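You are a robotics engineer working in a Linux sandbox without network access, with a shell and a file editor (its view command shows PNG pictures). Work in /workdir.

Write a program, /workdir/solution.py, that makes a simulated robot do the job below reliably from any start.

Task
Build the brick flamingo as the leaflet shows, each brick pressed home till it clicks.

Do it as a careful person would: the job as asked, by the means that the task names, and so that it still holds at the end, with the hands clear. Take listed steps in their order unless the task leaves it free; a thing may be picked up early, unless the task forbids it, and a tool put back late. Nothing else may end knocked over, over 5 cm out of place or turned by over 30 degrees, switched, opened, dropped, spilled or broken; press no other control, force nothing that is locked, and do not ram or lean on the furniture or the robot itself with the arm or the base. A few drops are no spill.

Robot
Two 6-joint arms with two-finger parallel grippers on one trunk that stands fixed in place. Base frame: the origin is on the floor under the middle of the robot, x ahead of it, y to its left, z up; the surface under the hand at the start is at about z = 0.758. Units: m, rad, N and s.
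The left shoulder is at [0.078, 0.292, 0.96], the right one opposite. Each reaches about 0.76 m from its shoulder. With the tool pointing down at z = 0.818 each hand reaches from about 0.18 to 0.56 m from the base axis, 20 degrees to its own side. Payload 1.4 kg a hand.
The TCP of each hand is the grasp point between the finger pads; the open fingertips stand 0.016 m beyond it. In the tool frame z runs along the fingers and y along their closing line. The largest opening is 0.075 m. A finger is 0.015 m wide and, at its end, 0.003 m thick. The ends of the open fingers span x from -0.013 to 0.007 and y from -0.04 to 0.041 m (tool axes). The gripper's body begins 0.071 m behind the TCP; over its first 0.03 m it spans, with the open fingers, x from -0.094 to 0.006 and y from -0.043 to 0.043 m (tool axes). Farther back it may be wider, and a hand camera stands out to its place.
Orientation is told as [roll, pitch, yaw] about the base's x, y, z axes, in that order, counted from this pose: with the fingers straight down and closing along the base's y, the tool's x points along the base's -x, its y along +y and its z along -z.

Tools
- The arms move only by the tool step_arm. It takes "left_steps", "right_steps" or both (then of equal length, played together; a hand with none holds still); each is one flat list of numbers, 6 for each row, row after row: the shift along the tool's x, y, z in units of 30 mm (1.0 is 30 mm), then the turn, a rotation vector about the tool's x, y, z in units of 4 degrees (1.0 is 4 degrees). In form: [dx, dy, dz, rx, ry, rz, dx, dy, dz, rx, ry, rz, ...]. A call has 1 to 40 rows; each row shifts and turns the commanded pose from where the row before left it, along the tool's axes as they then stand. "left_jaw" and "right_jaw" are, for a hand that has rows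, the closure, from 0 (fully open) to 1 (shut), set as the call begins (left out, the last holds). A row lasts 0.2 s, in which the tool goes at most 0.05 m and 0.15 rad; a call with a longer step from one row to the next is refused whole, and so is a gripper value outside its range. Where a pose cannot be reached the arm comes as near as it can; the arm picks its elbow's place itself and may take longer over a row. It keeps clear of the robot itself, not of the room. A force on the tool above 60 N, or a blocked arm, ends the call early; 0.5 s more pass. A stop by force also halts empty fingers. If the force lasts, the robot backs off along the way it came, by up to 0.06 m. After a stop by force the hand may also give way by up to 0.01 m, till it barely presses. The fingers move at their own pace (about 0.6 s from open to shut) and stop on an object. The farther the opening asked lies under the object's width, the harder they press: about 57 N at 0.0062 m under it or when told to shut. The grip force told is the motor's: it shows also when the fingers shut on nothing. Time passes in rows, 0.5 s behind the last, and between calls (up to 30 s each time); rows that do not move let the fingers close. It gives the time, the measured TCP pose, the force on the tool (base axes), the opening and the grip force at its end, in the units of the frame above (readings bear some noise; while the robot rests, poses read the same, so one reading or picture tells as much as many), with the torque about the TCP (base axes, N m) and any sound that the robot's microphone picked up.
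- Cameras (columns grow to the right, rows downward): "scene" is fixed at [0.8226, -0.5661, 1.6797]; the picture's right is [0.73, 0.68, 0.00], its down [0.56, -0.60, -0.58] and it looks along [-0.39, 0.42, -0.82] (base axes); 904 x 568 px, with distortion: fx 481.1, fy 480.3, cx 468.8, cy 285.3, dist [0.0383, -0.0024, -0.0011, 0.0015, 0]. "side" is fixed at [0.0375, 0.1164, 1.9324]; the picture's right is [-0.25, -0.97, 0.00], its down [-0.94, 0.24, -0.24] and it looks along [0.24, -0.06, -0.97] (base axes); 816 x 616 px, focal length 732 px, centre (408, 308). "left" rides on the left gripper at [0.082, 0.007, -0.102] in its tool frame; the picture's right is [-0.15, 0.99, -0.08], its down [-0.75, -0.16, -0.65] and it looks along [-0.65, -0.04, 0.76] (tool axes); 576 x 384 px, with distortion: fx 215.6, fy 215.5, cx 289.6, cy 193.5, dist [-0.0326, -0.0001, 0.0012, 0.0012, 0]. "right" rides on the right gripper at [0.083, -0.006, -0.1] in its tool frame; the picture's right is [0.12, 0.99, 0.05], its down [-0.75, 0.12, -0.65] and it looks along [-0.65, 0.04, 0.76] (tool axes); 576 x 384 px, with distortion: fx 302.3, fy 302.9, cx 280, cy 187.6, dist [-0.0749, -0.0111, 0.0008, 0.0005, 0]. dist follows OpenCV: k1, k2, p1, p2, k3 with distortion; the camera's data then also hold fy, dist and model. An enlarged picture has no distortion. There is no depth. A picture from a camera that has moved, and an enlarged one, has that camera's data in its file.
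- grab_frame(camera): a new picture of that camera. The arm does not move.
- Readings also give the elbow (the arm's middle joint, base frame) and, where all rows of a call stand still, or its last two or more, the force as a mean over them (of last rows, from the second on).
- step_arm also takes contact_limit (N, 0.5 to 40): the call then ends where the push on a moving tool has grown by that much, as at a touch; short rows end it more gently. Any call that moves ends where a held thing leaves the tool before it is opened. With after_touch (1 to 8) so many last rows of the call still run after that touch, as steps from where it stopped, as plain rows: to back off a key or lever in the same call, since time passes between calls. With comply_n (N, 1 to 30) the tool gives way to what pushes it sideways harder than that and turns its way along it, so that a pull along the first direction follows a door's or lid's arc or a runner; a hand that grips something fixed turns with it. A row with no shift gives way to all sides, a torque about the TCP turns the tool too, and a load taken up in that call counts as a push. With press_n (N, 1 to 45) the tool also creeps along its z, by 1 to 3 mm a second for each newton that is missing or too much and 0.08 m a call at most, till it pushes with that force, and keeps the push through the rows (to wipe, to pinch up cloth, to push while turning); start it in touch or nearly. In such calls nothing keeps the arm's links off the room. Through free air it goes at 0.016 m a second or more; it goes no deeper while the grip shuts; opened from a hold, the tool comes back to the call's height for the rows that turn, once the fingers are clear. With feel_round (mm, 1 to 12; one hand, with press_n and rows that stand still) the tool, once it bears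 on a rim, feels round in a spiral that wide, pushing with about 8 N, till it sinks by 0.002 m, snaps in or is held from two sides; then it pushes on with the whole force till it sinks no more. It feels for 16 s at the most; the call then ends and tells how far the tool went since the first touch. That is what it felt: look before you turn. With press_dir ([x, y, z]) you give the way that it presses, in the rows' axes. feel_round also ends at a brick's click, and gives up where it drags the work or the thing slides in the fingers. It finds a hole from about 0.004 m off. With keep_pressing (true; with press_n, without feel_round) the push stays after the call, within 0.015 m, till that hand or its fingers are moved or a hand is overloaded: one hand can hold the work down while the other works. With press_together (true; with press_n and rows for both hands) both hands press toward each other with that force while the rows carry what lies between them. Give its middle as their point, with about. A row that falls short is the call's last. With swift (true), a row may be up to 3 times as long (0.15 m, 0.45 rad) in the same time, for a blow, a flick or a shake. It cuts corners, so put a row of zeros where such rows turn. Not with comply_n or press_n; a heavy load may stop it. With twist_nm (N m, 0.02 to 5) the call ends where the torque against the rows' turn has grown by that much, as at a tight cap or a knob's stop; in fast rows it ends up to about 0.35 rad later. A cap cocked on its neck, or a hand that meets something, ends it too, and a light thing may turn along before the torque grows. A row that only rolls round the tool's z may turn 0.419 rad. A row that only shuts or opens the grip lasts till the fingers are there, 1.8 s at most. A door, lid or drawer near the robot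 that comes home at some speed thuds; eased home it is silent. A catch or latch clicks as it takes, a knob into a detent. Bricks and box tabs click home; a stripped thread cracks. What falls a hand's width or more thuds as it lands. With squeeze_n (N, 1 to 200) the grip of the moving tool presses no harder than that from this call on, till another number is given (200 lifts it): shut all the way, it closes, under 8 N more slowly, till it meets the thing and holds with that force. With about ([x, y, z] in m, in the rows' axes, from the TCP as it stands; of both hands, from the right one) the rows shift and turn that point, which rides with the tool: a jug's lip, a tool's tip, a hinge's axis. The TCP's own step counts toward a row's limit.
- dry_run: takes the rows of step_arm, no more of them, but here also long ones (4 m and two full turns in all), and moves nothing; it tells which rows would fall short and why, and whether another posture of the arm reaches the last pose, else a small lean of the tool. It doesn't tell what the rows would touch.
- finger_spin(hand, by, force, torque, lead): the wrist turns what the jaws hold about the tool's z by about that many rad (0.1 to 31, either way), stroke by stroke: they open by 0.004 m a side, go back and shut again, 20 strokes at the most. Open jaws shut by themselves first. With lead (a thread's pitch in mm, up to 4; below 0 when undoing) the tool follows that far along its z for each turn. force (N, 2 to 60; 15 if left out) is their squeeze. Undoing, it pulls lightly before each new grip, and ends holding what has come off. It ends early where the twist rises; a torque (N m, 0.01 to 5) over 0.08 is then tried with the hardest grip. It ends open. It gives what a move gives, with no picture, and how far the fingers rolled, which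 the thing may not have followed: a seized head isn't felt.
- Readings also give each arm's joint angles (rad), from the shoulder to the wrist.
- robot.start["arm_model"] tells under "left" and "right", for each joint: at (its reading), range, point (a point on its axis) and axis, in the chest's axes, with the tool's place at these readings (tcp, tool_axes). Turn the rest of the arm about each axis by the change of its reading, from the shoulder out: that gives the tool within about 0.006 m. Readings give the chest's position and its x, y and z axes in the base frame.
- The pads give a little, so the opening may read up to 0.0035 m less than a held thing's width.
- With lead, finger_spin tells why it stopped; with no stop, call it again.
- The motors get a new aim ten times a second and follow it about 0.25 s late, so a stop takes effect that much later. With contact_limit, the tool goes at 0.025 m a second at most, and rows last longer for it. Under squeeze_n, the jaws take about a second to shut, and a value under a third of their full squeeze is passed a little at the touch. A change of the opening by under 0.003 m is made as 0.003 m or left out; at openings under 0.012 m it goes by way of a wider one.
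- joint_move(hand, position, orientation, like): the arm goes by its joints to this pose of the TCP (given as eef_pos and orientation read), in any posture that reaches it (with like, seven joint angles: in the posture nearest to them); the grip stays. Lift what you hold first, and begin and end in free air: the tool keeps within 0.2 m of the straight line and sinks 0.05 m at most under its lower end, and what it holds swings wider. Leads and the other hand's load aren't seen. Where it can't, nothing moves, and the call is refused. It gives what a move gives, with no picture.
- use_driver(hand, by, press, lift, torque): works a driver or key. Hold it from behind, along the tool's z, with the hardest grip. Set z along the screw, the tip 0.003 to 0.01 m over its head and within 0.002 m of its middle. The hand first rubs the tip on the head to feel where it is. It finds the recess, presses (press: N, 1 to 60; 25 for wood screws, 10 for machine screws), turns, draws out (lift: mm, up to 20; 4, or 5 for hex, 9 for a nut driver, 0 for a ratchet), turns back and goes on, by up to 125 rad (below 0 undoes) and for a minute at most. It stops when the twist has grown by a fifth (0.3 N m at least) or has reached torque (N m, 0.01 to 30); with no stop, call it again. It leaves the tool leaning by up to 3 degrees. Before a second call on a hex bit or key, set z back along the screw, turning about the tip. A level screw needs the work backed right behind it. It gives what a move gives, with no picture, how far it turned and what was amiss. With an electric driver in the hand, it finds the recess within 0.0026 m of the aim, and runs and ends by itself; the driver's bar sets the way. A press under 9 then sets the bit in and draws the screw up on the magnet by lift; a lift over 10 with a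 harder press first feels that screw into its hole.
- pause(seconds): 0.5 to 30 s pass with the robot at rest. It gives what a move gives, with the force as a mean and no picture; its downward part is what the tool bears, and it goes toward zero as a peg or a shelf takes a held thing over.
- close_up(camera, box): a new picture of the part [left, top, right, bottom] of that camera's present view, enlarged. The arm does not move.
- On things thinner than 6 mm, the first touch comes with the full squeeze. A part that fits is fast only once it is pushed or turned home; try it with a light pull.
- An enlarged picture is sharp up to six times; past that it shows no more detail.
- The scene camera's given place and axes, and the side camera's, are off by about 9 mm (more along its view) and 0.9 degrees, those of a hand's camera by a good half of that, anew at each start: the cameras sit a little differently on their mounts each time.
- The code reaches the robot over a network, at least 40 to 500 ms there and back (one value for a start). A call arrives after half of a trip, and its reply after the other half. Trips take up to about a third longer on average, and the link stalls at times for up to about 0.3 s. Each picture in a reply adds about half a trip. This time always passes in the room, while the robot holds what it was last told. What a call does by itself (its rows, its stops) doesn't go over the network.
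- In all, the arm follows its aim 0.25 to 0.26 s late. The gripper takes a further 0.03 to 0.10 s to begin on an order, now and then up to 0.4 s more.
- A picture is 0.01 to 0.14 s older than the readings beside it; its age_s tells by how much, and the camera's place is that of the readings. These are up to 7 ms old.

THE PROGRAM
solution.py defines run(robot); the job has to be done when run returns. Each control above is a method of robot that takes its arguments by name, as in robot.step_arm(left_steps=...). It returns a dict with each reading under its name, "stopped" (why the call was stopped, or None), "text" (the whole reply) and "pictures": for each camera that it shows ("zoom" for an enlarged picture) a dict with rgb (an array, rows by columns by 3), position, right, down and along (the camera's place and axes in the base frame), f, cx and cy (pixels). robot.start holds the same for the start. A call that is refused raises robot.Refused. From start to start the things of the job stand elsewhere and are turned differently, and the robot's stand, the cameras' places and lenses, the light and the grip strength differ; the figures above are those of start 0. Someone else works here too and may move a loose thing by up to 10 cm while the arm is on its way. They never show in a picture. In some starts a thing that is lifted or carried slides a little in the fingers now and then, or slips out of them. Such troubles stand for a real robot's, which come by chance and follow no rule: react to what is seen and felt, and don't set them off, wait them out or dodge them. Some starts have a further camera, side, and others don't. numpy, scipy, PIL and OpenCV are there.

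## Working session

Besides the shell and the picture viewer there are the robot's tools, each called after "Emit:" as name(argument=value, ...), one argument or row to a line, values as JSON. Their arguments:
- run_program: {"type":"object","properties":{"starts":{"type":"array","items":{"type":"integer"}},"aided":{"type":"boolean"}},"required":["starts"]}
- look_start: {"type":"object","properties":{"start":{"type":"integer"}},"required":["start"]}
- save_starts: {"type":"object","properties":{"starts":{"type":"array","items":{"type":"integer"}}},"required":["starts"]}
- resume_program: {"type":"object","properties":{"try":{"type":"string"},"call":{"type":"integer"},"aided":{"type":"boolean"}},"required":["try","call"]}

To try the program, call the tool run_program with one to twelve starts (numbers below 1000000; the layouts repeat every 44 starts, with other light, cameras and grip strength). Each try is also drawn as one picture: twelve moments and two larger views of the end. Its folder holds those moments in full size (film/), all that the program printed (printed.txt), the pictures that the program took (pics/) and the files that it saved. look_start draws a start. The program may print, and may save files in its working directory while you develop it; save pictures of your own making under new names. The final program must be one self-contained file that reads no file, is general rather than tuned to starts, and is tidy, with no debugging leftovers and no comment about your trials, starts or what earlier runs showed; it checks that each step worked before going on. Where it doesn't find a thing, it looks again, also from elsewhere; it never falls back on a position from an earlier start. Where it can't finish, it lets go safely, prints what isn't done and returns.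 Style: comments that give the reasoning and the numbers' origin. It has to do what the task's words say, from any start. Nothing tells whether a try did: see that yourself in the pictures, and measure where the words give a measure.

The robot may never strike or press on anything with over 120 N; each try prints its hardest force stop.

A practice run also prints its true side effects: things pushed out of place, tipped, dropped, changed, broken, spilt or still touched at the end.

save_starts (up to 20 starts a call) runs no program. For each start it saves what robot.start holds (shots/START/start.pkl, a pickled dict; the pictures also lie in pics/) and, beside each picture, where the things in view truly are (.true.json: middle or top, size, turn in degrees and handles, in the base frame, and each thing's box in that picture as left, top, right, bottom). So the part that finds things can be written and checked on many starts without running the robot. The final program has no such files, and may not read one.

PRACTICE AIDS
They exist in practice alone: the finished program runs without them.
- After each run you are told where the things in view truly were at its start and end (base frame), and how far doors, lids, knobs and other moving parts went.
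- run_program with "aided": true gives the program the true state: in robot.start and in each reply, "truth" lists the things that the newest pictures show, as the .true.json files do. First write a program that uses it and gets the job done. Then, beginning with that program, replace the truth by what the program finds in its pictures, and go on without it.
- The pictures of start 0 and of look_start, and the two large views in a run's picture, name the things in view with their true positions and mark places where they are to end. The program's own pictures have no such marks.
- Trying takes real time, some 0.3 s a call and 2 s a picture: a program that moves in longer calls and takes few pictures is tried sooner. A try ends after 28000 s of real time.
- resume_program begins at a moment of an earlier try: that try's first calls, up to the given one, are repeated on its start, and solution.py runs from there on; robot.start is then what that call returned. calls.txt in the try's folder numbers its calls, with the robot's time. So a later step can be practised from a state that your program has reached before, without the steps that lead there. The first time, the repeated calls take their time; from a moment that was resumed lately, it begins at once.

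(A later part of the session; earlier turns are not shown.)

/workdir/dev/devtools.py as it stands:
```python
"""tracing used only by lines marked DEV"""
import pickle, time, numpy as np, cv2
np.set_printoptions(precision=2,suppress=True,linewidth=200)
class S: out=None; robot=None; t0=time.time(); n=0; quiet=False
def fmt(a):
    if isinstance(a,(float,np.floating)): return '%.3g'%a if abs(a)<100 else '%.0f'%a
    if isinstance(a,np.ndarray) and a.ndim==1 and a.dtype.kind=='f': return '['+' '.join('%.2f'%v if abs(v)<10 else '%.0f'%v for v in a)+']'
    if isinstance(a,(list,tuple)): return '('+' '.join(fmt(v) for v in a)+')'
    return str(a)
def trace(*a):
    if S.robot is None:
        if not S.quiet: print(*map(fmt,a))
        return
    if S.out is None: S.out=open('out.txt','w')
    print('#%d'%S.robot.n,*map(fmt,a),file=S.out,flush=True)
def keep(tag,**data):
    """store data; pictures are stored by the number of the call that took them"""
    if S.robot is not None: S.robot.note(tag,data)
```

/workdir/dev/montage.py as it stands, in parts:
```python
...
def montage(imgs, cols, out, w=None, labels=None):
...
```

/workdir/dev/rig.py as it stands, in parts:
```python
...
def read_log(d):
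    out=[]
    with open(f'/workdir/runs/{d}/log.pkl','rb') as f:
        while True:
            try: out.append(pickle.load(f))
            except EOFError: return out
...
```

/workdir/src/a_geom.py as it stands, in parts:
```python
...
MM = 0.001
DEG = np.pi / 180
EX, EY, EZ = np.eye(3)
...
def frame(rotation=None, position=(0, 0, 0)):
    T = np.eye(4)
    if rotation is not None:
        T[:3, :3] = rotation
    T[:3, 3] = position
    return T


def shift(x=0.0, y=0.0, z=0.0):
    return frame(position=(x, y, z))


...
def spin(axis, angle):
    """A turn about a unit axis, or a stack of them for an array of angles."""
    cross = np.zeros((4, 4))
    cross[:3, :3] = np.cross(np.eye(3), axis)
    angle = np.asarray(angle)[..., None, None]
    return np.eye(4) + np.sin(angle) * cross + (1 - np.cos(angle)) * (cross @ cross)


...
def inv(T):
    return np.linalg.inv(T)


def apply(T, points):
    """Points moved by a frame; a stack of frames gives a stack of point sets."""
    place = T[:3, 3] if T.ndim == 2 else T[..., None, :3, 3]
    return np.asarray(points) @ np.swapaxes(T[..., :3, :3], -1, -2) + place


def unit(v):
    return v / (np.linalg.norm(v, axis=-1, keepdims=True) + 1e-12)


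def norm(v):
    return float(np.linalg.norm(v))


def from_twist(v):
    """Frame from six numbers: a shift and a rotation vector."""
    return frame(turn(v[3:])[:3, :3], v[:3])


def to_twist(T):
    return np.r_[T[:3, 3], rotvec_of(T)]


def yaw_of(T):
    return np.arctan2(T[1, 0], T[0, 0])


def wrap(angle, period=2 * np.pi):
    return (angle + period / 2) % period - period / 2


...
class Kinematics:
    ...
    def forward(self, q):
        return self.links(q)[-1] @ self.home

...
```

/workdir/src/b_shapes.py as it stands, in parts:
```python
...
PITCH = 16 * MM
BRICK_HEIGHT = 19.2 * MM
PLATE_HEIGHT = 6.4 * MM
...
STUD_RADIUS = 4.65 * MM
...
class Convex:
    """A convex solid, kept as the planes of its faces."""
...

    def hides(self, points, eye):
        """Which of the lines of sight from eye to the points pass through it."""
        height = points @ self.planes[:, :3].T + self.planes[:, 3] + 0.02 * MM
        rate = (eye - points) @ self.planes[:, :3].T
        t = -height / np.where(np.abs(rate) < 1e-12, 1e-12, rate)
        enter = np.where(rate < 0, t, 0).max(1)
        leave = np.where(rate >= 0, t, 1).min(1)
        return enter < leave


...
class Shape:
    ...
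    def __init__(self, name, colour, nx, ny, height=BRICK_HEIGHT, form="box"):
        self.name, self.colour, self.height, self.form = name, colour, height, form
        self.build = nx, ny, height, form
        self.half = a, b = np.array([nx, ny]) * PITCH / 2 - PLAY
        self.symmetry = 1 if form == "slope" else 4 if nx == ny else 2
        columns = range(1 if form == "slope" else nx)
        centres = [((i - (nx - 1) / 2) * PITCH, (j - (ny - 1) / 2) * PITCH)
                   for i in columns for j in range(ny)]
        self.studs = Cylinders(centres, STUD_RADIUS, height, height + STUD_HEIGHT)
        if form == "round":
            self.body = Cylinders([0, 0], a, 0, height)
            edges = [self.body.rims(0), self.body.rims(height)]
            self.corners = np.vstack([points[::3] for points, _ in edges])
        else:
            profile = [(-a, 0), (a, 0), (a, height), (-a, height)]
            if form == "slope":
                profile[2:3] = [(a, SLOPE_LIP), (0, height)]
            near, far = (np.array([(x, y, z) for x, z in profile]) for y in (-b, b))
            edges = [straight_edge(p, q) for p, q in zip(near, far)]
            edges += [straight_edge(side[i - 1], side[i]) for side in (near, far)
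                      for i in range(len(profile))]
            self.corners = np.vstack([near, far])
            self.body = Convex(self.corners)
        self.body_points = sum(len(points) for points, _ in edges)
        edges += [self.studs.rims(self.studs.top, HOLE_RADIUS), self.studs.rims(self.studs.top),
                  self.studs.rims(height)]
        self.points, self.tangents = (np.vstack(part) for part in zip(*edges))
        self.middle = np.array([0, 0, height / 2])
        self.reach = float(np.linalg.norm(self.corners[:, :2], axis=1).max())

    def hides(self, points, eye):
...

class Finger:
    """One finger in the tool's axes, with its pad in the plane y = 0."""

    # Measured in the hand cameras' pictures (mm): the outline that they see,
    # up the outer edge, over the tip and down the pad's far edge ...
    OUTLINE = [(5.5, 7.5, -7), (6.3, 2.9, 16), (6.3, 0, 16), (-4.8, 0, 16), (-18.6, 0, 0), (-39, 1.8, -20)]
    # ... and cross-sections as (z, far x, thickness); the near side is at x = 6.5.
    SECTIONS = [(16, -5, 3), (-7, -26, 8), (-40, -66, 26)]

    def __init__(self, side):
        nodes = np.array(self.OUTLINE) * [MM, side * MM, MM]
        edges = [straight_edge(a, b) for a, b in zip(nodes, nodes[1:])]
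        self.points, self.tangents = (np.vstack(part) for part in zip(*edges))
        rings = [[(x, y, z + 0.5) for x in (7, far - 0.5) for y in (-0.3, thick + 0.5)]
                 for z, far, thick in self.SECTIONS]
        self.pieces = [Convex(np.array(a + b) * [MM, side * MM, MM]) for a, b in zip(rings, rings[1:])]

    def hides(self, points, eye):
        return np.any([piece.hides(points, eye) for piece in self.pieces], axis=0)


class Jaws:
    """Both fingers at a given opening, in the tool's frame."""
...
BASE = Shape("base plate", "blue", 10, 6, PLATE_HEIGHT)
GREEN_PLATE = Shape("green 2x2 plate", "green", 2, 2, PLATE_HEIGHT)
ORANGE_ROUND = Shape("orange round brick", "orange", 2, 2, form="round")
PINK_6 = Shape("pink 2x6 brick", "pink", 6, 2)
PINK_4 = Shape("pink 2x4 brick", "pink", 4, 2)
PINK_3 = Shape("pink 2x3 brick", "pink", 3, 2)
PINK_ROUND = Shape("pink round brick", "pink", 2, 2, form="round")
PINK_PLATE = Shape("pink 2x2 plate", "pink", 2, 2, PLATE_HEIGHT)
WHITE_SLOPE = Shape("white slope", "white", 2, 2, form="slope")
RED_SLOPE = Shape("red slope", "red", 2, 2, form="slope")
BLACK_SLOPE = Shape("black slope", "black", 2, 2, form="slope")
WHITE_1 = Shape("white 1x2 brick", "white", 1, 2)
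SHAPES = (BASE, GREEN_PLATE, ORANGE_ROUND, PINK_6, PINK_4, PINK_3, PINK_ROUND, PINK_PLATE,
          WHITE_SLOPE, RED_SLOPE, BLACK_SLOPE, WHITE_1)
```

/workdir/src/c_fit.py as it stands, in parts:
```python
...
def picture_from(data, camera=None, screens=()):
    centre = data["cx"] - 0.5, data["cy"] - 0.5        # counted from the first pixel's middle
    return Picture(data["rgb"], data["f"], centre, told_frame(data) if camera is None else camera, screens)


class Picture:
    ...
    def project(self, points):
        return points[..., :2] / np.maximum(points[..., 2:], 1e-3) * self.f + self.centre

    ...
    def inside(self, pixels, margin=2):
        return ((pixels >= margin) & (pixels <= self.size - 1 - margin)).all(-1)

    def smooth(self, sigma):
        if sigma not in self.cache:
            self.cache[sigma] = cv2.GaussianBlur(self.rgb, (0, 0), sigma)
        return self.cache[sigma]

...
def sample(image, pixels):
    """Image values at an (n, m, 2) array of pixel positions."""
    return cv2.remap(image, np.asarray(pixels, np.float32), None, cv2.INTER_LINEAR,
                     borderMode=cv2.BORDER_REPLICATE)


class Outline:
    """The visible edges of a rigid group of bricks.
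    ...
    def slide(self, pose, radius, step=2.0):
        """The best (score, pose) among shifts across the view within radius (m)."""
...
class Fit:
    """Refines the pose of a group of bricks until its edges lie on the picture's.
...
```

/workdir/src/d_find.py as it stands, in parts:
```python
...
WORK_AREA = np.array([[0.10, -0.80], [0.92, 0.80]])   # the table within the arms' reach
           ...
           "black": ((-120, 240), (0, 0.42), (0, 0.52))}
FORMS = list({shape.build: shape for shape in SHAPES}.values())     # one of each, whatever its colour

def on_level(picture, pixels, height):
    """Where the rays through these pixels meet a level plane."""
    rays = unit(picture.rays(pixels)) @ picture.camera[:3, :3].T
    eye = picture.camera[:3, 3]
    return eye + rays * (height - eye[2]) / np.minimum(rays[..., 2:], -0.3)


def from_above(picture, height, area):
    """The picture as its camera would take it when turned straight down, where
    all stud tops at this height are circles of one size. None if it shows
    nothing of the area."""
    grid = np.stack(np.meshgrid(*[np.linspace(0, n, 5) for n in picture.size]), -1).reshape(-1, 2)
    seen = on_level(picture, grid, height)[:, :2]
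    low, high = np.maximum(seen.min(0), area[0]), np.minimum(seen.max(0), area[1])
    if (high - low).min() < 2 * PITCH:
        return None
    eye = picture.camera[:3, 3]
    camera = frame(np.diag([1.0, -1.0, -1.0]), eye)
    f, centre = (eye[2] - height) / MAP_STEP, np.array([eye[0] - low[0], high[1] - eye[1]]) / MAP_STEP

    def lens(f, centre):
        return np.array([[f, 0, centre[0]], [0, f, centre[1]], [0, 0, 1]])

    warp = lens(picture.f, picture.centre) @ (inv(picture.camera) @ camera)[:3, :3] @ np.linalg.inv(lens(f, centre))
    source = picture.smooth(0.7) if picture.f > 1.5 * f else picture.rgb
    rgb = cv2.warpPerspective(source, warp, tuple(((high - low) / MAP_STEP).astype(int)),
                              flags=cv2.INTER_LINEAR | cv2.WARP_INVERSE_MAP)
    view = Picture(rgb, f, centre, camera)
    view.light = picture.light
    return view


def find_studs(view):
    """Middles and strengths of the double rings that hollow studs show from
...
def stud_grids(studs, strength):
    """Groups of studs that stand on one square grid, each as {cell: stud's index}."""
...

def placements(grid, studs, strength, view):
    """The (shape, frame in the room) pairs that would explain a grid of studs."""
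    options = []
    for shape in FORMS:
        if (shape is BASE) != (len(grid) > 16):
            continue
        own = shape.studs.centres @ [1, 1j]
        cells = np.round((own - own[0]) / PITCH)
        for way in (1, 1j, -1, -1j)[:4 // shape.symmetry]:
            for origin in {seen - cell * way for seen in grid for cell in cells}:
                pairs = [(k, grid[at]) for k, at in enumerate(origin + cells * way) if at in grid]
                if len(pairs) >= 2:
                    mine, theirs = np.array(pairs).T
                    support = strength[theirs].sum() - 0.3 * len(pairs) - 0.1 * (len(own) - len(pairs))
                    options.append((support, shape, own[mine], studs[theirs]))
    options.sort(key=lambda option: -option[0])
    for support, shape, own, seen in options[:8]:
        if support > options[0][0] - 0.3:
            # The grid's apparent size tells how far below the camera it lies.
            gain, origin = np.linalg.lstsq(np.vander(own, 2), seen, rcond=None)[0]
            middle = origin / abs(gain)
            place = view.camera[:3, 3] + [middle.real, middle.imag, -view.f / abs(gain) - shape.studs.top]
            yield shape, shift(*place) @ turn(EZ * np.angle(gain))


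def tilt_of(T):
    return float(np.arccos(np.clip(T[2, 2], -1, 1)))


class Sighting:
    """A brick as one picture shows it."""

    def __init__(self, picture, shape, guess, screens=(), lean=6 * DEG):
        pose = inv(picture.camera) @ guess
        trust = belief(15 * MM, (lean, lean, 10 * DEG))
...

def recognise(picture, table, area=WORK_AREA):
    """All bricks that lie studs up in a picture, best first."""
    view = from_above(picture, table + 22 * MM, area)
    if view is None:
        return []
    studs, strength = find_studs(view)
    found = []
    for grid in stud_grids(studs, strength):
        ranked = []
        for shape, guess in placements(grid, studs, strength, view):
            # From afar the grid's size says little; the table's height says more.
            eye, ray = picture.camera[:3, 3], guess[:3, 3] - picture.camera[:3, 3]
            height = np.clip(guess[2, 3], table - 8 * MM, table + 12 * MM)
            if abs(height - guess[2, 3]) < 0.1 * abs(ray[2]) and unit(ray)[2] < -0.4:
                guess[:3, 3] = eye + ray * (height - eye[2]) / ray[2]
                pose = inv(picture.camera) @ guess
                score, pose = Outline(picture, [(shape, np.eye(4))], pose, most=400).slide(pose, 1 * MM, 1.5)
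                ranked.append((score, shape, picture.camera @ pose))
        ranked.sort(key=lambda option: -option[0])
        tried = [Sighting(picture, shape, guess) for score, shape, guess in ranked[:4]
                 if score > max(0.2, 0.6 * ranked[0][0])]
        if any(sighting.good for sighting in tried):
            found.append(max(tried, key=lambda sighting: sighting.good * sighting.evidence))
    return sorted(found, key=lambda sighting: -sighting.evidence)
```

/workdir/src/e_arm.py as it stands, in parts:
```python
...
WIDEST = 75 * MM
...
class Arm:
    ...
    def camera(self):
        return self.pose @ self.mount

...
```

View /workdir/view/m1.png

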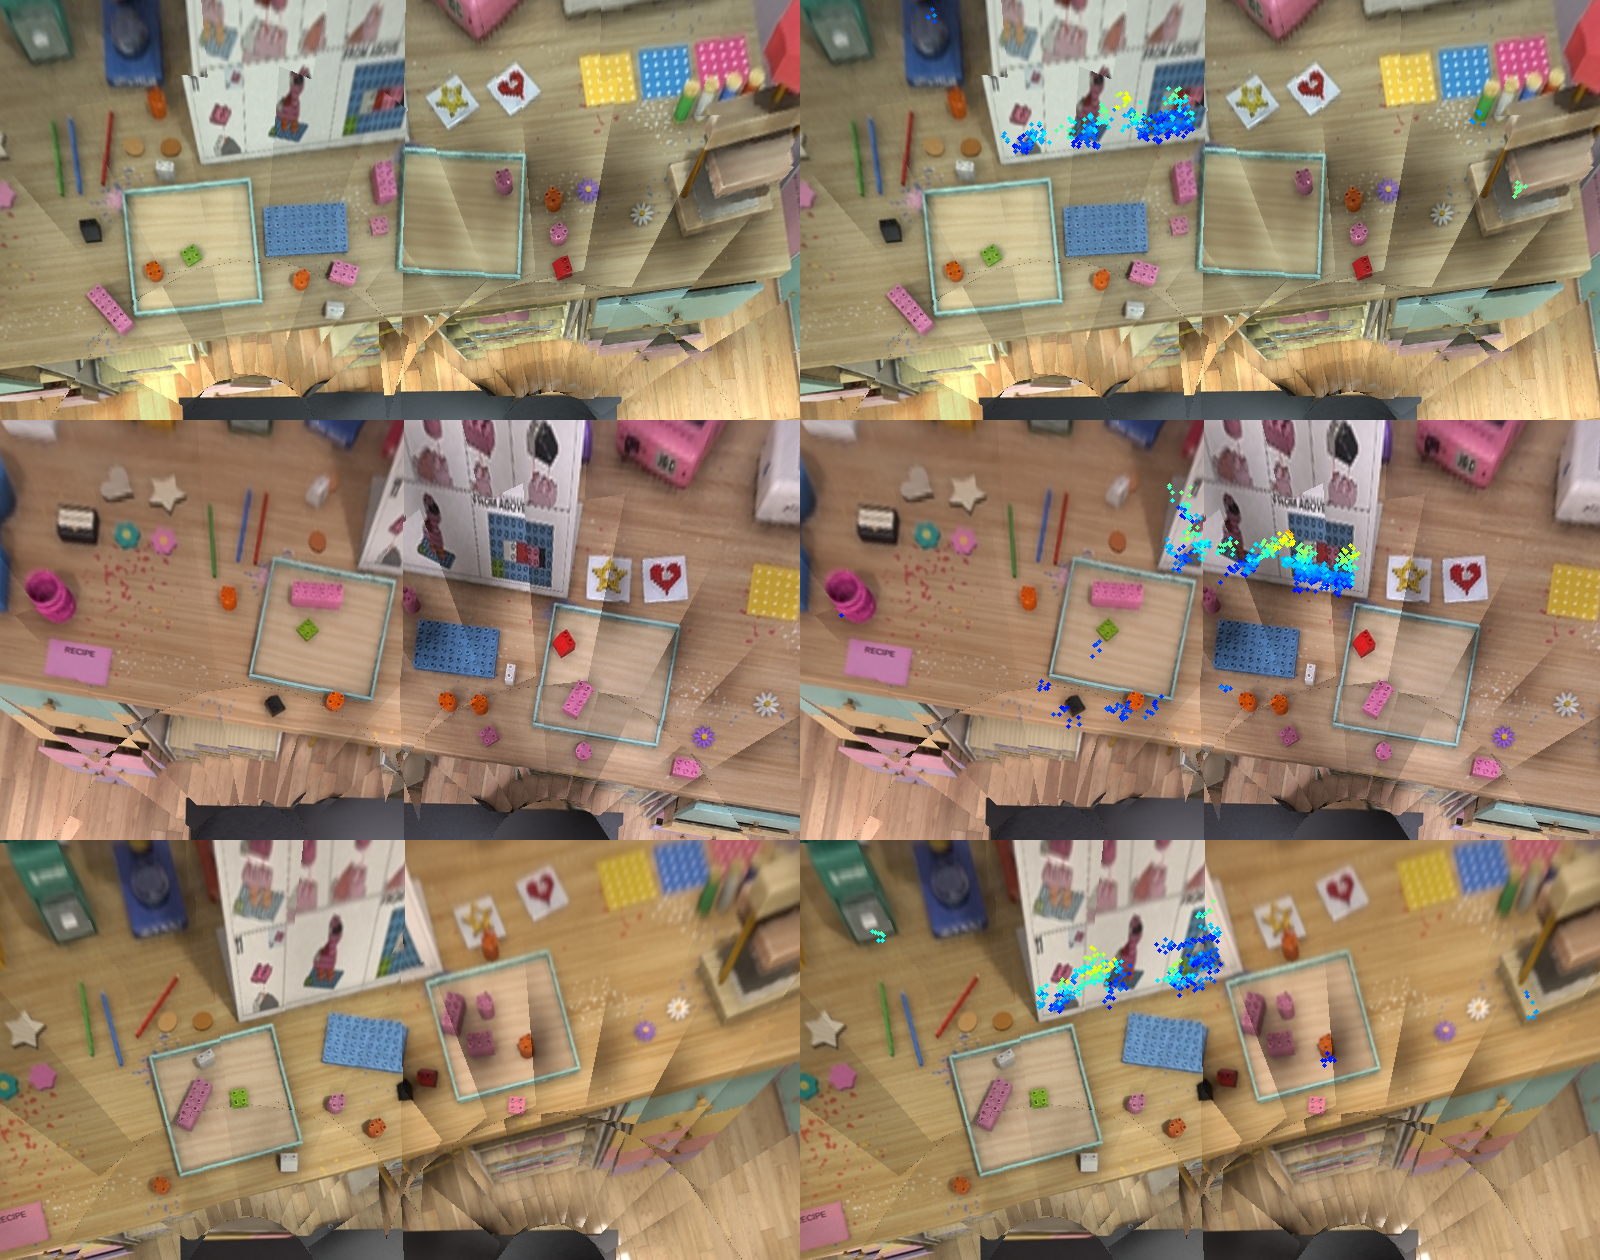

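```bash
cd /workdir
cat > src/f_calib.py <<'E'
from e_arm import *


def calibrate(views):
    """Find the joints' zero errors from views of the base plate, which lies
    level and still: (arm, joint readings, plate in the camera frame) each.
    Sets them in the arms; gives the plate's frame and each view's misfit."""
    arms = list(dict.fromkeys(arm for arm, _, _ in views))
    arm, read, seen = views[-1]
    first = upright(arm.kin.forward(read + arm.offsets) @ arm.mount @ seen)
    # Unknowns in units of their usual size: the wrist is off the most, and the
    # fingers' outline has left little doubt about the camera's mount.
    usual = np.r_[np.array([0.6, 0.6, 0.6, 3, 2, 2]) * DEG, [0.5 * MM] * 3, [0.4 * DEG] * 3]

    def plate_of(x):
        return shift(*x[:3] * MM) @ first @ spin(EZ, x[3] * DEG)

    def errors_of(x):
        return dict(zip(arms, x[4:].reshape(len(arms), -1) * usual))

    def misfit(x):
        errors, rows = errors_of(x), []
        for arm, read, seen in views:
            hand = arm.kin.forward(read + errors[arm][:6]) @ from_twist(errors[arm][6:])
            off = nearest_turn(BASE, inv(plate_of(x)) @ hand @ arm.mount @ seen, np.eye(4))
            rows.append(to_twist(off) / np.repeat([1 * MM, 0.2 * DEG], 3))
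        return np.concatenate(rows + [x[4:]])

    result = optimize.least_squares(misfit, np.zeros(4 + len(arms) * len(usual)), max_nfev=4, x_scale=30)
    result = optimize.least_squares(misfit, result.x, loss="soft_l1", f_scale=2, max_nfev=15)
    for arm, error in errors_of(result.x).items():
        arm.offsets, arm.mount = error[:6], from_twist(error[6:]) @ arm.mount
    return plate_of(result.x), np.abs(result.fun[:6 * len(views)]).reshape(-1, 6).max(1)
E
python3 - <<'E'
s=open('/workdir/src/a_geom.py').read()
s=s.replace('''def wrap(angle''','''def tilt_of(T):
    return float(np.arccos(np.clip(T[2, 2], -1, 1)))


def upright(T):
    return shift(*T[:3, 3]) @ spin(EZ, yaw_of(T))


def wrap(angle''')
open('/workdir/src/a_geom.py','w').write(s)
s=open('/workdir/src/b_shapes.py').read()
s=s.replace('''        self.symmetry = 1 if form == "slope" else 4 if nx == ny else 2
''','''        self.symmetry = 1 if form == "slope" else 4 if nx == ny else 2
        self.turns = spin(EZ, np.arange(self.symmetry) * 2 * np.pi / self.symmetry)   # all look alike
''')
s=s.replace('''class Finger:''','''def nearest_turn(shape, T, reference):
    """Of the frames that describe the same brick, the one most like the reference."""
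    return max(T @ shape.turns, key=lambda option: option[:3, 0] @ reference[:3, 0])


class Finger:''')
s=s.replace('''    def hides(self, points, eye):
        return self.body.hides(points, eye) | self.studs.hides(points, eye)
''','''    def solids(self, T):
        """Corners of the body and of a box round the studs."""
        low, high = self.studs.centres.min(0) - STUD_RADIUS, self.studs.centres.max(0) + STUD_RADIUS
        return [apply(T, self.corners), apply(T, lattice(*zip(low, high), [self.studs.top]))]

    def hides(self, points, eye):
        return self.body.hides(points, eye) | self.studs.hides(points, eye)
''')
s=s.replace('''        self.middle = np.array([0, 0, height / 2])
''','''        self.middle = np.array([0, 0, height / 2])
        self.sole = lattice(np.linspace(-a, a, nx + 1), np.linspace(-b, b, ny + 1), [0])
''')
s+='''

def slot_of(shape, column, row, layer, turned=False):
    """A brick and its frame on the base plate, from the first stud that it covers."""
    nx, ny = shape.build[:2]
    place = (column + nx / 2 - 5) * PITCH, (row + ny / 2 - 3) * PITCH, PLATE_HEIGHT + layer * BRICK_HEIGHT
    return shape, shift(*place) @ spin(EZ, np.pi * turned)


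# The leaflet, one line for each of its steps. Of two neighbours in one step,
# the one that leaves the fingers more room goes on first.
FLAMINGO = [
    (BASE, np.eye(4)),
    slot_of(GREEN_PLATE, 0, 0, 0),
    slot_of(ORANGE_ROUND, 3, 2, 0), slot_of(ORANGE_ROUND, 6, 2, 0),
    slot_of(ORANGE_ROUND, 3, 2, 1), slot_of(ORANGE_ROUND, 6, 2, 1),
    slot_of(PINK_6, 2, 2, 2),
    slot_of(WHITE_SLOPE, 2, 2, 3, turned=True), slot_of(PINK_4, 4, 2, 3),
    slot_of(PINK_ROUND, 6, 2, 4), slot_of(RED_SLOPE, 4, 2, 4, turned=True),
    slot_of(PINK_ROUND, 6, 2, 5),
    slot_of(PINK_3, 6, 2, 6),
    slot_of(WHITE_1, 6, 2, 7), slot_of(BLACK_SLOPE, 7, 2, 7),
    slot_of(PINK_PLATE, 6, 2, 8),
]
'''
open('/workdir/src/b_shapes.py','w').write(s)
s=open('/workdir/src/a_geom.py').read()
s=s.replace('''def from_twist(v):''','''def lattice(*axes):
    """All combinations of the given values, one in each row."""
    return np.stack(np.meshgrid(*axes, indexing="ij"), -1).reshape(-1, len(axes)).astype(float)


def from_twist(v):''')
open('/workdir/src/a_geom.py','w').write(s)
s=open('/workdir/src/d_find.py').read()
s=s.replace('''def tilt_of(T):
    return float(np.arccos(np.clip(T[2, 2], -1, 1)))


''','')
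s=s.replace('''    grid = np.stack(np.meshgrid(*[np.linspace(0, n, 5) for n in picture.size]), -1).reshape(-1, 2)
    seen = on_level(picture, grid, height)[:, :2]
''','''    seen = on_level(picture, lattice(*[np.linspace(0, n, 5) for n in picture.size]), height)[:, :2]
''')
s=s.replace('''
    def lens(f, centre):
        return np.array([[f, 0, centre[0]], [0, f, centre[1]], [0, 0, 1]])

''','')
s=s.replace('np.linalg.inv(lens(f, centre))','inv(lens(f, centre))')
s=s.replace('''def from_above(''','''def lens(f, centre):
    return np.array([[f, 0, centre[0]], [0, f, centre[1]], [0, 0, 1]])


def from_above(''')
s=s.replace('''def placements(grid, studs, strength, view):''','''def placements(grid, studs, strength, view, forms):''')
s=s.replace('''    for shape in FORMS:
        if (shape is BASE) != (len(grid) > 16):
            continue
''','''    for shape in forms:
''')
s=s.replace('for shape in SHAPES}.values())     #','for shape in SHAPES[1:]}.values())     #')
a=s.index('def recognise(')
s=s[:a]+'''def at_height(picture, guess, height):
    """The guess moved along its line of sight to this height; None if that is far.
    From afar a grid's size says little; the table's height says more."""
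    eye = picture.camera[:3, 3]
    ray = guess[:3, 3] - eye
    if abs(height - guess[2, 3]) < 0.12 * abs(ray[2]) and unit(ray)[2] < -0.4:
        return frame(guess[:3, :3], eye + ray * (height - eye[2]) / ray[2])
    return None


def recognise(picture, table, area=WORK_AREA):
    """All bricks that lie studs up in a picture, best first."""
    view = from_above(picture, table + 22 * MM, area)
    if view is None:
        return []
    studs, strength = find_studs(view)
    found = []
    for grid in stud_grids(studs, strength):
        ranked = []
        for shape, guess in placements(grid, studs, strength, view, FORMS if len(grid) <= 16 else []):
            guess = at_height(picture, guess, np.clip(guess[2, 3], table - 8 * MM, table + 12 * MM))
            if guess is not None:
                pose = inv(picture.camera) @ guess
                score, pose = Outline(picture, [(shape, np.eye(4))], pose, most=400).slide(pose, 1 * MM, 1.5)
                ranked.append((score, shape, picture.camera @ pose))
        ranked.sort(key=lambda option: -option[0])
        tried = [Sighting(picture, shape, guess) for score, shape, guess in ranked[:4]
                 if score > max(0.2, 0.6 * ranked[0][0])]
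        if any(sighting.good for sighting in tried):
            found.append(max(tried, key=lambda sighting: sighting.good * sighting.evidence))
    return sorted(found, key=lambda sighting: -sighting.evidence)


def locate(picture, parts, guess, radius, screens=(), trust=None):
    """Fit a group of bricks that lies within radius of a guessed frame in the room."""
    pose = inv(picture.camera) @ guess
    step = max(2.0, radius * picture.f / pose[2, 3] / 12)
    pose = Outline(picture, parts, pose, screens, most=700).slide(pose, radius, step)[1]
    prior = None if trust is None else (pose, trust)
    rough = Fit(picture, parts, pose, screens, prior, blur=max(3.0, 1.2 * MM * picture.f / pose[2, 3]))
    return Fit(picture, parts, rough.pose, screens, prior, blur=1.5)


def recognise_build(picture, table, parts, like, screens=()):
    """The fit of the base plate and the parts on it, wherever in the picture; or None."""
    view = from_above(picture, table + BASE.studs.top, WORK_AREA)
    if view is None:
        return None
    studs, strength = find_studs(view)
    guesses = [at_height(picture, guess, np.clip(guess[2, 3], table - 30 * MM, table + 30 * MM))
               for grid in stud_grids(studs, strength) if len(grid) > 12
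               for _, guess in placements(grid, studs, strength, view, [BASE])]
    fits = [locate(picture, parts, nearest_turn(BASE, guess, like), 2 * MM, screens)
            for guess in guesses if guess is not None]
    # One stud off, most studs still match; the plate's rim does not.
    rims = [fit.outline.score(fit.pose, ~fit.outline.on_stud) for fit in fits]
    trace("   build", [(fit.score, rim) for fit, rim in zip(fits, rims)])  # DEV
    good = [(fit.score + rim, fit) for fit, rim in zip(fits, rims) if min(fit.score, rim) > 0.45]
    return max(good, key=lambda option: option[0])[1] if good else None
'''
open('/workdir/src/d_find.py','w').write(s)
E
cat > src/g_bench.py <<'E'
from f_calib import *


# ----------------------------------------------------------------------------
# What stands on the table, and the room that a hand needs
# ----------------------------------------------------------------------------

CELL = 1.25 * MM                # of the maps of the work area
MAP_SIZE = np.round((WORK_AREA[1] - WORK_AREA[0]) / CELL).astype(int)
CLUTTER_HEIGHT = 15 * MM        # tray rims, pencils and the like
# Room taken by the gripper's rack and motor (tool axes), from its data sheet and pictures.
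GRIPPER_BODY = Convex(lattice([-0.11, 0.014], [-0.075, 0.075], [-0.3, -0.04]))


def cells_of(points):
    return np.rint((points[..., :2] - WORK_AREA[0]) / CELL).astype(np.int32)


def read_map(chart, points):
    cells = np.clip(cells_of(points), 0, MAP_SIZE - 1)
    return chart[cells[..., 1], cells[..., 0]]


def blank_map(value=0, kind=np.uint8):
    return np.full(MAP_SIZE[::-1], value, kind)


def paint(chart, corners, value, margin=0.0):
    hull = cv2.convexHull(cells_of(corners))
    cv2.fillConvexPoly(chart, hull, value)
    if margin:
        cv2.polylines(chart, [hull], True, value, int(2 * margin / CELL))
    return chart


def distance_map(taken):
    return cv2.distanceTransform(np.uint8(taken == 0), cv2.DIST_L2, 5) * CELL


def hand_points(arm, inner, outer):
    """Points on the underside of a hand whose opening goes from inner to outer."""
    z, far, thick = np.array(Finger.SECTIONS[::-1]).T * MM
    points = []
    for level in np.array([16, 9, 1, -9, -22, -40]) * MM:
        back, out = np.interp(level, z, far), outer / 2 + np.interp(level, z, thick)
        points.append(lattice(np.linspace(back, 7 * MM, int(-back / (15 * MM)) + 2),
                              [-out, -inner / 2, inner / 2, out], [level]))
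    wide = max(50 * MM, outer / 2 + 30 * MM)
    points.append(lattice([-0.085], [-wide, -inner / 2, inner / 2, wide], [-0.046]))          # finger carriers
    points.append(lattice(np.linspace(-0.1, 0.012, 5), np.linspace(-wide, wide, 5), [-0.06]))  # rack
    points.append(lattice([-0.1, 0.012], [-0.05, 0, 0.05], [-0.09]))
    points.append(lattice([-0.13, 0.0], [-0.04, 0.04], [-0.14, -0.21]))                       # wrist motors
    eye = arm.mount[:3, 3]
    points.append(eye - np.outer([0.03, 0.055], EX))                                          # camera stalk
    points.append(apply(arm.mount, lattice([-0.016, 0.016], [-0.016, 0.016], [-0.028, 0.003])))
    return np.vstack(points)


def clearance(relief, poses, points):
    """For each pose, how high the lowest of the points stays over what lies under it."""
    placed = apply(poses, points)
    return (placed[..., 2] - read_map(relief, placed)).min(-1)


class Brick:
    def __init__(self, shape, pose):
        self.shape, self.pose = shape, pose
        self.failed = []          # tool poses from which it could not be taken


class Bench:
    """What is known about the table."""

    def __init__(self):
        self.table = 0.758                     # the robot's data give it to a centimetre
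        self.plate = None
        self.built = FLAMINGO[:1]
        self.loose = []
        self.clutter = blank_map()
        self.top = blank_map(1)                # where there surely is table underneath
        # Till the table is surveyed, the hands stay high and near the robot.
        self.fixed = [lattice([0, 1], [-1, 1], [self.table + 0.09]),
                      lattice([0.58, 1], [-1, 1], [self.table + 0.35])]

    def relief(self, without=(), margin=0.0, parts=None, plate=None):
        """A map of the heights of everything known."""
        plate = self.plate if plate is None else plate
        things = [(brick.shape, brick.pose) for brick in self.loose if brick not in without]
        if plate is not None:
            things += [(shape, plate @ slot) for shape, slot in (self.built if parts is None else parts)]
        solids = self.fixed + [solid for shape, T in things for solid in shape.solids(T)]
        chart = blank_map(self.table, np.float32)
        for corners in sorted(solids, key=lambda corners: corners[:, 2].max()):
            paint(chart, corners, float(corners[:, 2].max()), margin)
        return chart

    def chart(self, views):
        """Map the leaflet and the low clutter from (arm, wide picture) pairs."""
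        places = lattice(*[np.arange(n) for n in MAP_SIZE[::-1]])[:, ::-1] * CELL + WORK_AREA[0]
        places = np.float32(np.c_[places, np.full(len(places), self.table + 6 * MM)]).reshape(*MAP_SIZE[::-1], 3)
        nearest, colours = blank_map(9, np.float32), np.zeros(places.shape, np.float32)
        for arm, picture in views:
            ahead = apply(np.float32(inv(picture.camera)), places)
            pixels, distance = picture.project(ahead), np.linalg.norm(ahead, axis=2)
            coarse, eye = apply(arm.mount, ahead[::8, ::8]), arm.mount[:3, 3]
            hidden = np.any([solid.hides(coarse.reshape(-1, 3), eye) for solid in (Jaws(WIDEST), GRIPPER_BODY)], 0)
            hidden = cv2.dilate(np.uint8(hidden.reshape(coarse.shape[:2])), np.ones((9, 9)))
            better = (distance < nearest) & picture.inside(pixels, 6) & (cv2.resize(hidden, tuple(MAP_SIZE)) == 0)
            rgb = sample(picture.smooth(0.8), pixels) + 10
            # Wood grain and shadows change the brightness; things change the hue, too.
            tint = np.log(rgb / rgb.mean(2, keepdims=True)) + 0.15 * np.log(rgb)
            edges = cv2.morphologyEx(tint, cv2.MORPH_GRADIENT, np.ones((5, 5))).max(2) > 0.085
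            nearest[better], colours[better], self.clutter[better] = distance[better], rgb[better], edges[better]
        self.clutter = cv2.morphologyEx(self.clutter, cv2.MORPH_OPEN, np.ones((3, 3)))
        self.fixed = self.find_leaflet(colours)
        keep("chart", colours=np.uint8(np.clip(colours - 10, 0, 255)))  # DEV

    def find_leaflet(self, colours):
        """The leaflet as a staircase of boxes. It is the largest white thing, and
        its front outline, where it stands on the table, is straight."""
        bright = colours.mean(2)
        usual = np.median(colours[bright > 0], axis=0)
        white = (np.ptp(colours, axis=2) < 0.5 * np.ptp(usual) / usual.mean() * bright) & (bright > 0.7 * usual.mean())
        white = cv2.morphologyEx(np.uint8(white), cv2.MORPH_OPEN, np.ones((9, 9)))
        white[:, :cells_of(self.plate[:3, 3])[0]] = 0
        _, labels, stats, _ = cv2.connectedComponentsWithStats(cv2.morphologyEx(white, cv2.MORPH_CLOSE, np.ones((11, 11))))
        if len(stats) < 2 or stats[1:, 4].max() * CELL ** 2 < 0.01:
            return [lattice([self.plate[0, 3] + 0.2, 1], [-1, 1], [self.table + 0.35])]
        sheet = labels == 1 + stats[1:, 4].argmax()
        rows = np.flatnonzero(sheet.any(1))
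        front = np.c_[sheet[rows].argmax(1), rows] * CELL + WORK_AREA[0]
        lines = [np.polyfit(front[k:k + 80, 1], front[k:k + 80, 0], 1) for k in range(0, len(front) - 20, 10)]
        foot = max((front[np.abs(np.polyval(line, front[:, 1]) - front[:, 0]) < 10 * MM] for line in lines), key=len)
        line = np.polyfit(foot[:, 1], foot[:, 0], 1)
        middle = (foot[0, 1] + foot[-1, 1]) / 2
        stand = shift(np.polyval(line, middle), middle, self.table) @ spin(EZ, -np.arctan(line[0]))
        # An A3 sheet that leans back on a wedge; 65 degrees is on the safe side.
        half = max(norm(foot[-1] - foot[0]) / 2, 0.2) + 5 * MM
        return [apply(stand, lattice([(top - 0.02) / np.tan(65 * DEG), 0.25], [-half, half], [top]))
                for top in np.arange(0.02, 0.29, 0.02)]
E
cat > dev/mapview.py <<'E'
from viz import *
from g_bench import *
def mapview(B,colours,extra=None,w=800):
    im=colours[...,::-1].copy(); im[B.clutter>0]=(im[B.clutter>0]*.4+np.array([0,0,150])).astype(np.uint8)
    cv2.drawContours(im,cv2.findContours(B.top,cv2.RETR_EXTERNAL,cv2.CHAIN_APPROX_SIMPLE)[0],-1,(255,255,0),1)
    for s in B.fixed[:1]+B.fixed[-1:]: cv2.polylines(im,[cv2.convexHull(cells_of(s))],True,(255,0,0),2)
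    for sh,T in [(b.shape,b.pose) for b in B.loose]+[(BASE,B.plate)]+(extra or []): cv2.polylines(im,[cv2.convexHull(cells_of(apply(T,sh.corners)))],True,(0,255,0),2)
    im=np.ascontiguousarray(im.transpose(1,0,2)[::-1,::-1]); return cv2.resize(im,(w,w*im.shape[0]//im.shape[1]),interpolation=cv2.INTER_AREA)
E
cat > /tmp/n.py <<'E'
import sys; sys.path.insert(0,'dev')
from mapview import *
import g_bench
class R: pass
ims=[]
for d in sys.argv[1:]:
    L=read_log(d); C=[l for l in L if l[0]!='note']; W=[k for n,t,k in L if n=='note' and t=='wide']; W=[k for i,k in enumerate(W) if i%3==1]
    B=Bench(); B.plate=W[0]['plate']; B.table=B.plate[2,3]; V=[]
    for k in W: a=R(); a.mount=k['mount']; V.append((a,picture_from(C[k['n']][2]['pictures']['zoom'],k['camera'])))
    K={}; g_bench.keep=lambda t,**k:K.update(k); t=time.time(); B.chart(V); print(time.time()-t,norm(B.fixed[0][0]-B.fixed[0][1]))
    ims.append(mapview(B,K['colours']))
    p=V[9][1]; im=np.uint8(p.rgb[...,::-1]).copy()
    for s in B.fixed:
        u=p.project(apply(inv(p.camera),s[:2]-[0,0,.02])).astype(int); cv2.line(im,tuple(u[0].tolist()),tuple(u[1].tolist()),(255,0,0))
    if d==sys.argv[-1]: ims.append(im[::-1,::-1])
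montage(ims,2,'view/m1.png')
E
python3 /tmp/n.py 016_start4 016_start32 016_start24
```

```text
2.321350574493408 0.4304257514710535
2.2616517543792725 0.7452911838176765
2.10056471824646 0.41000000000000003
```

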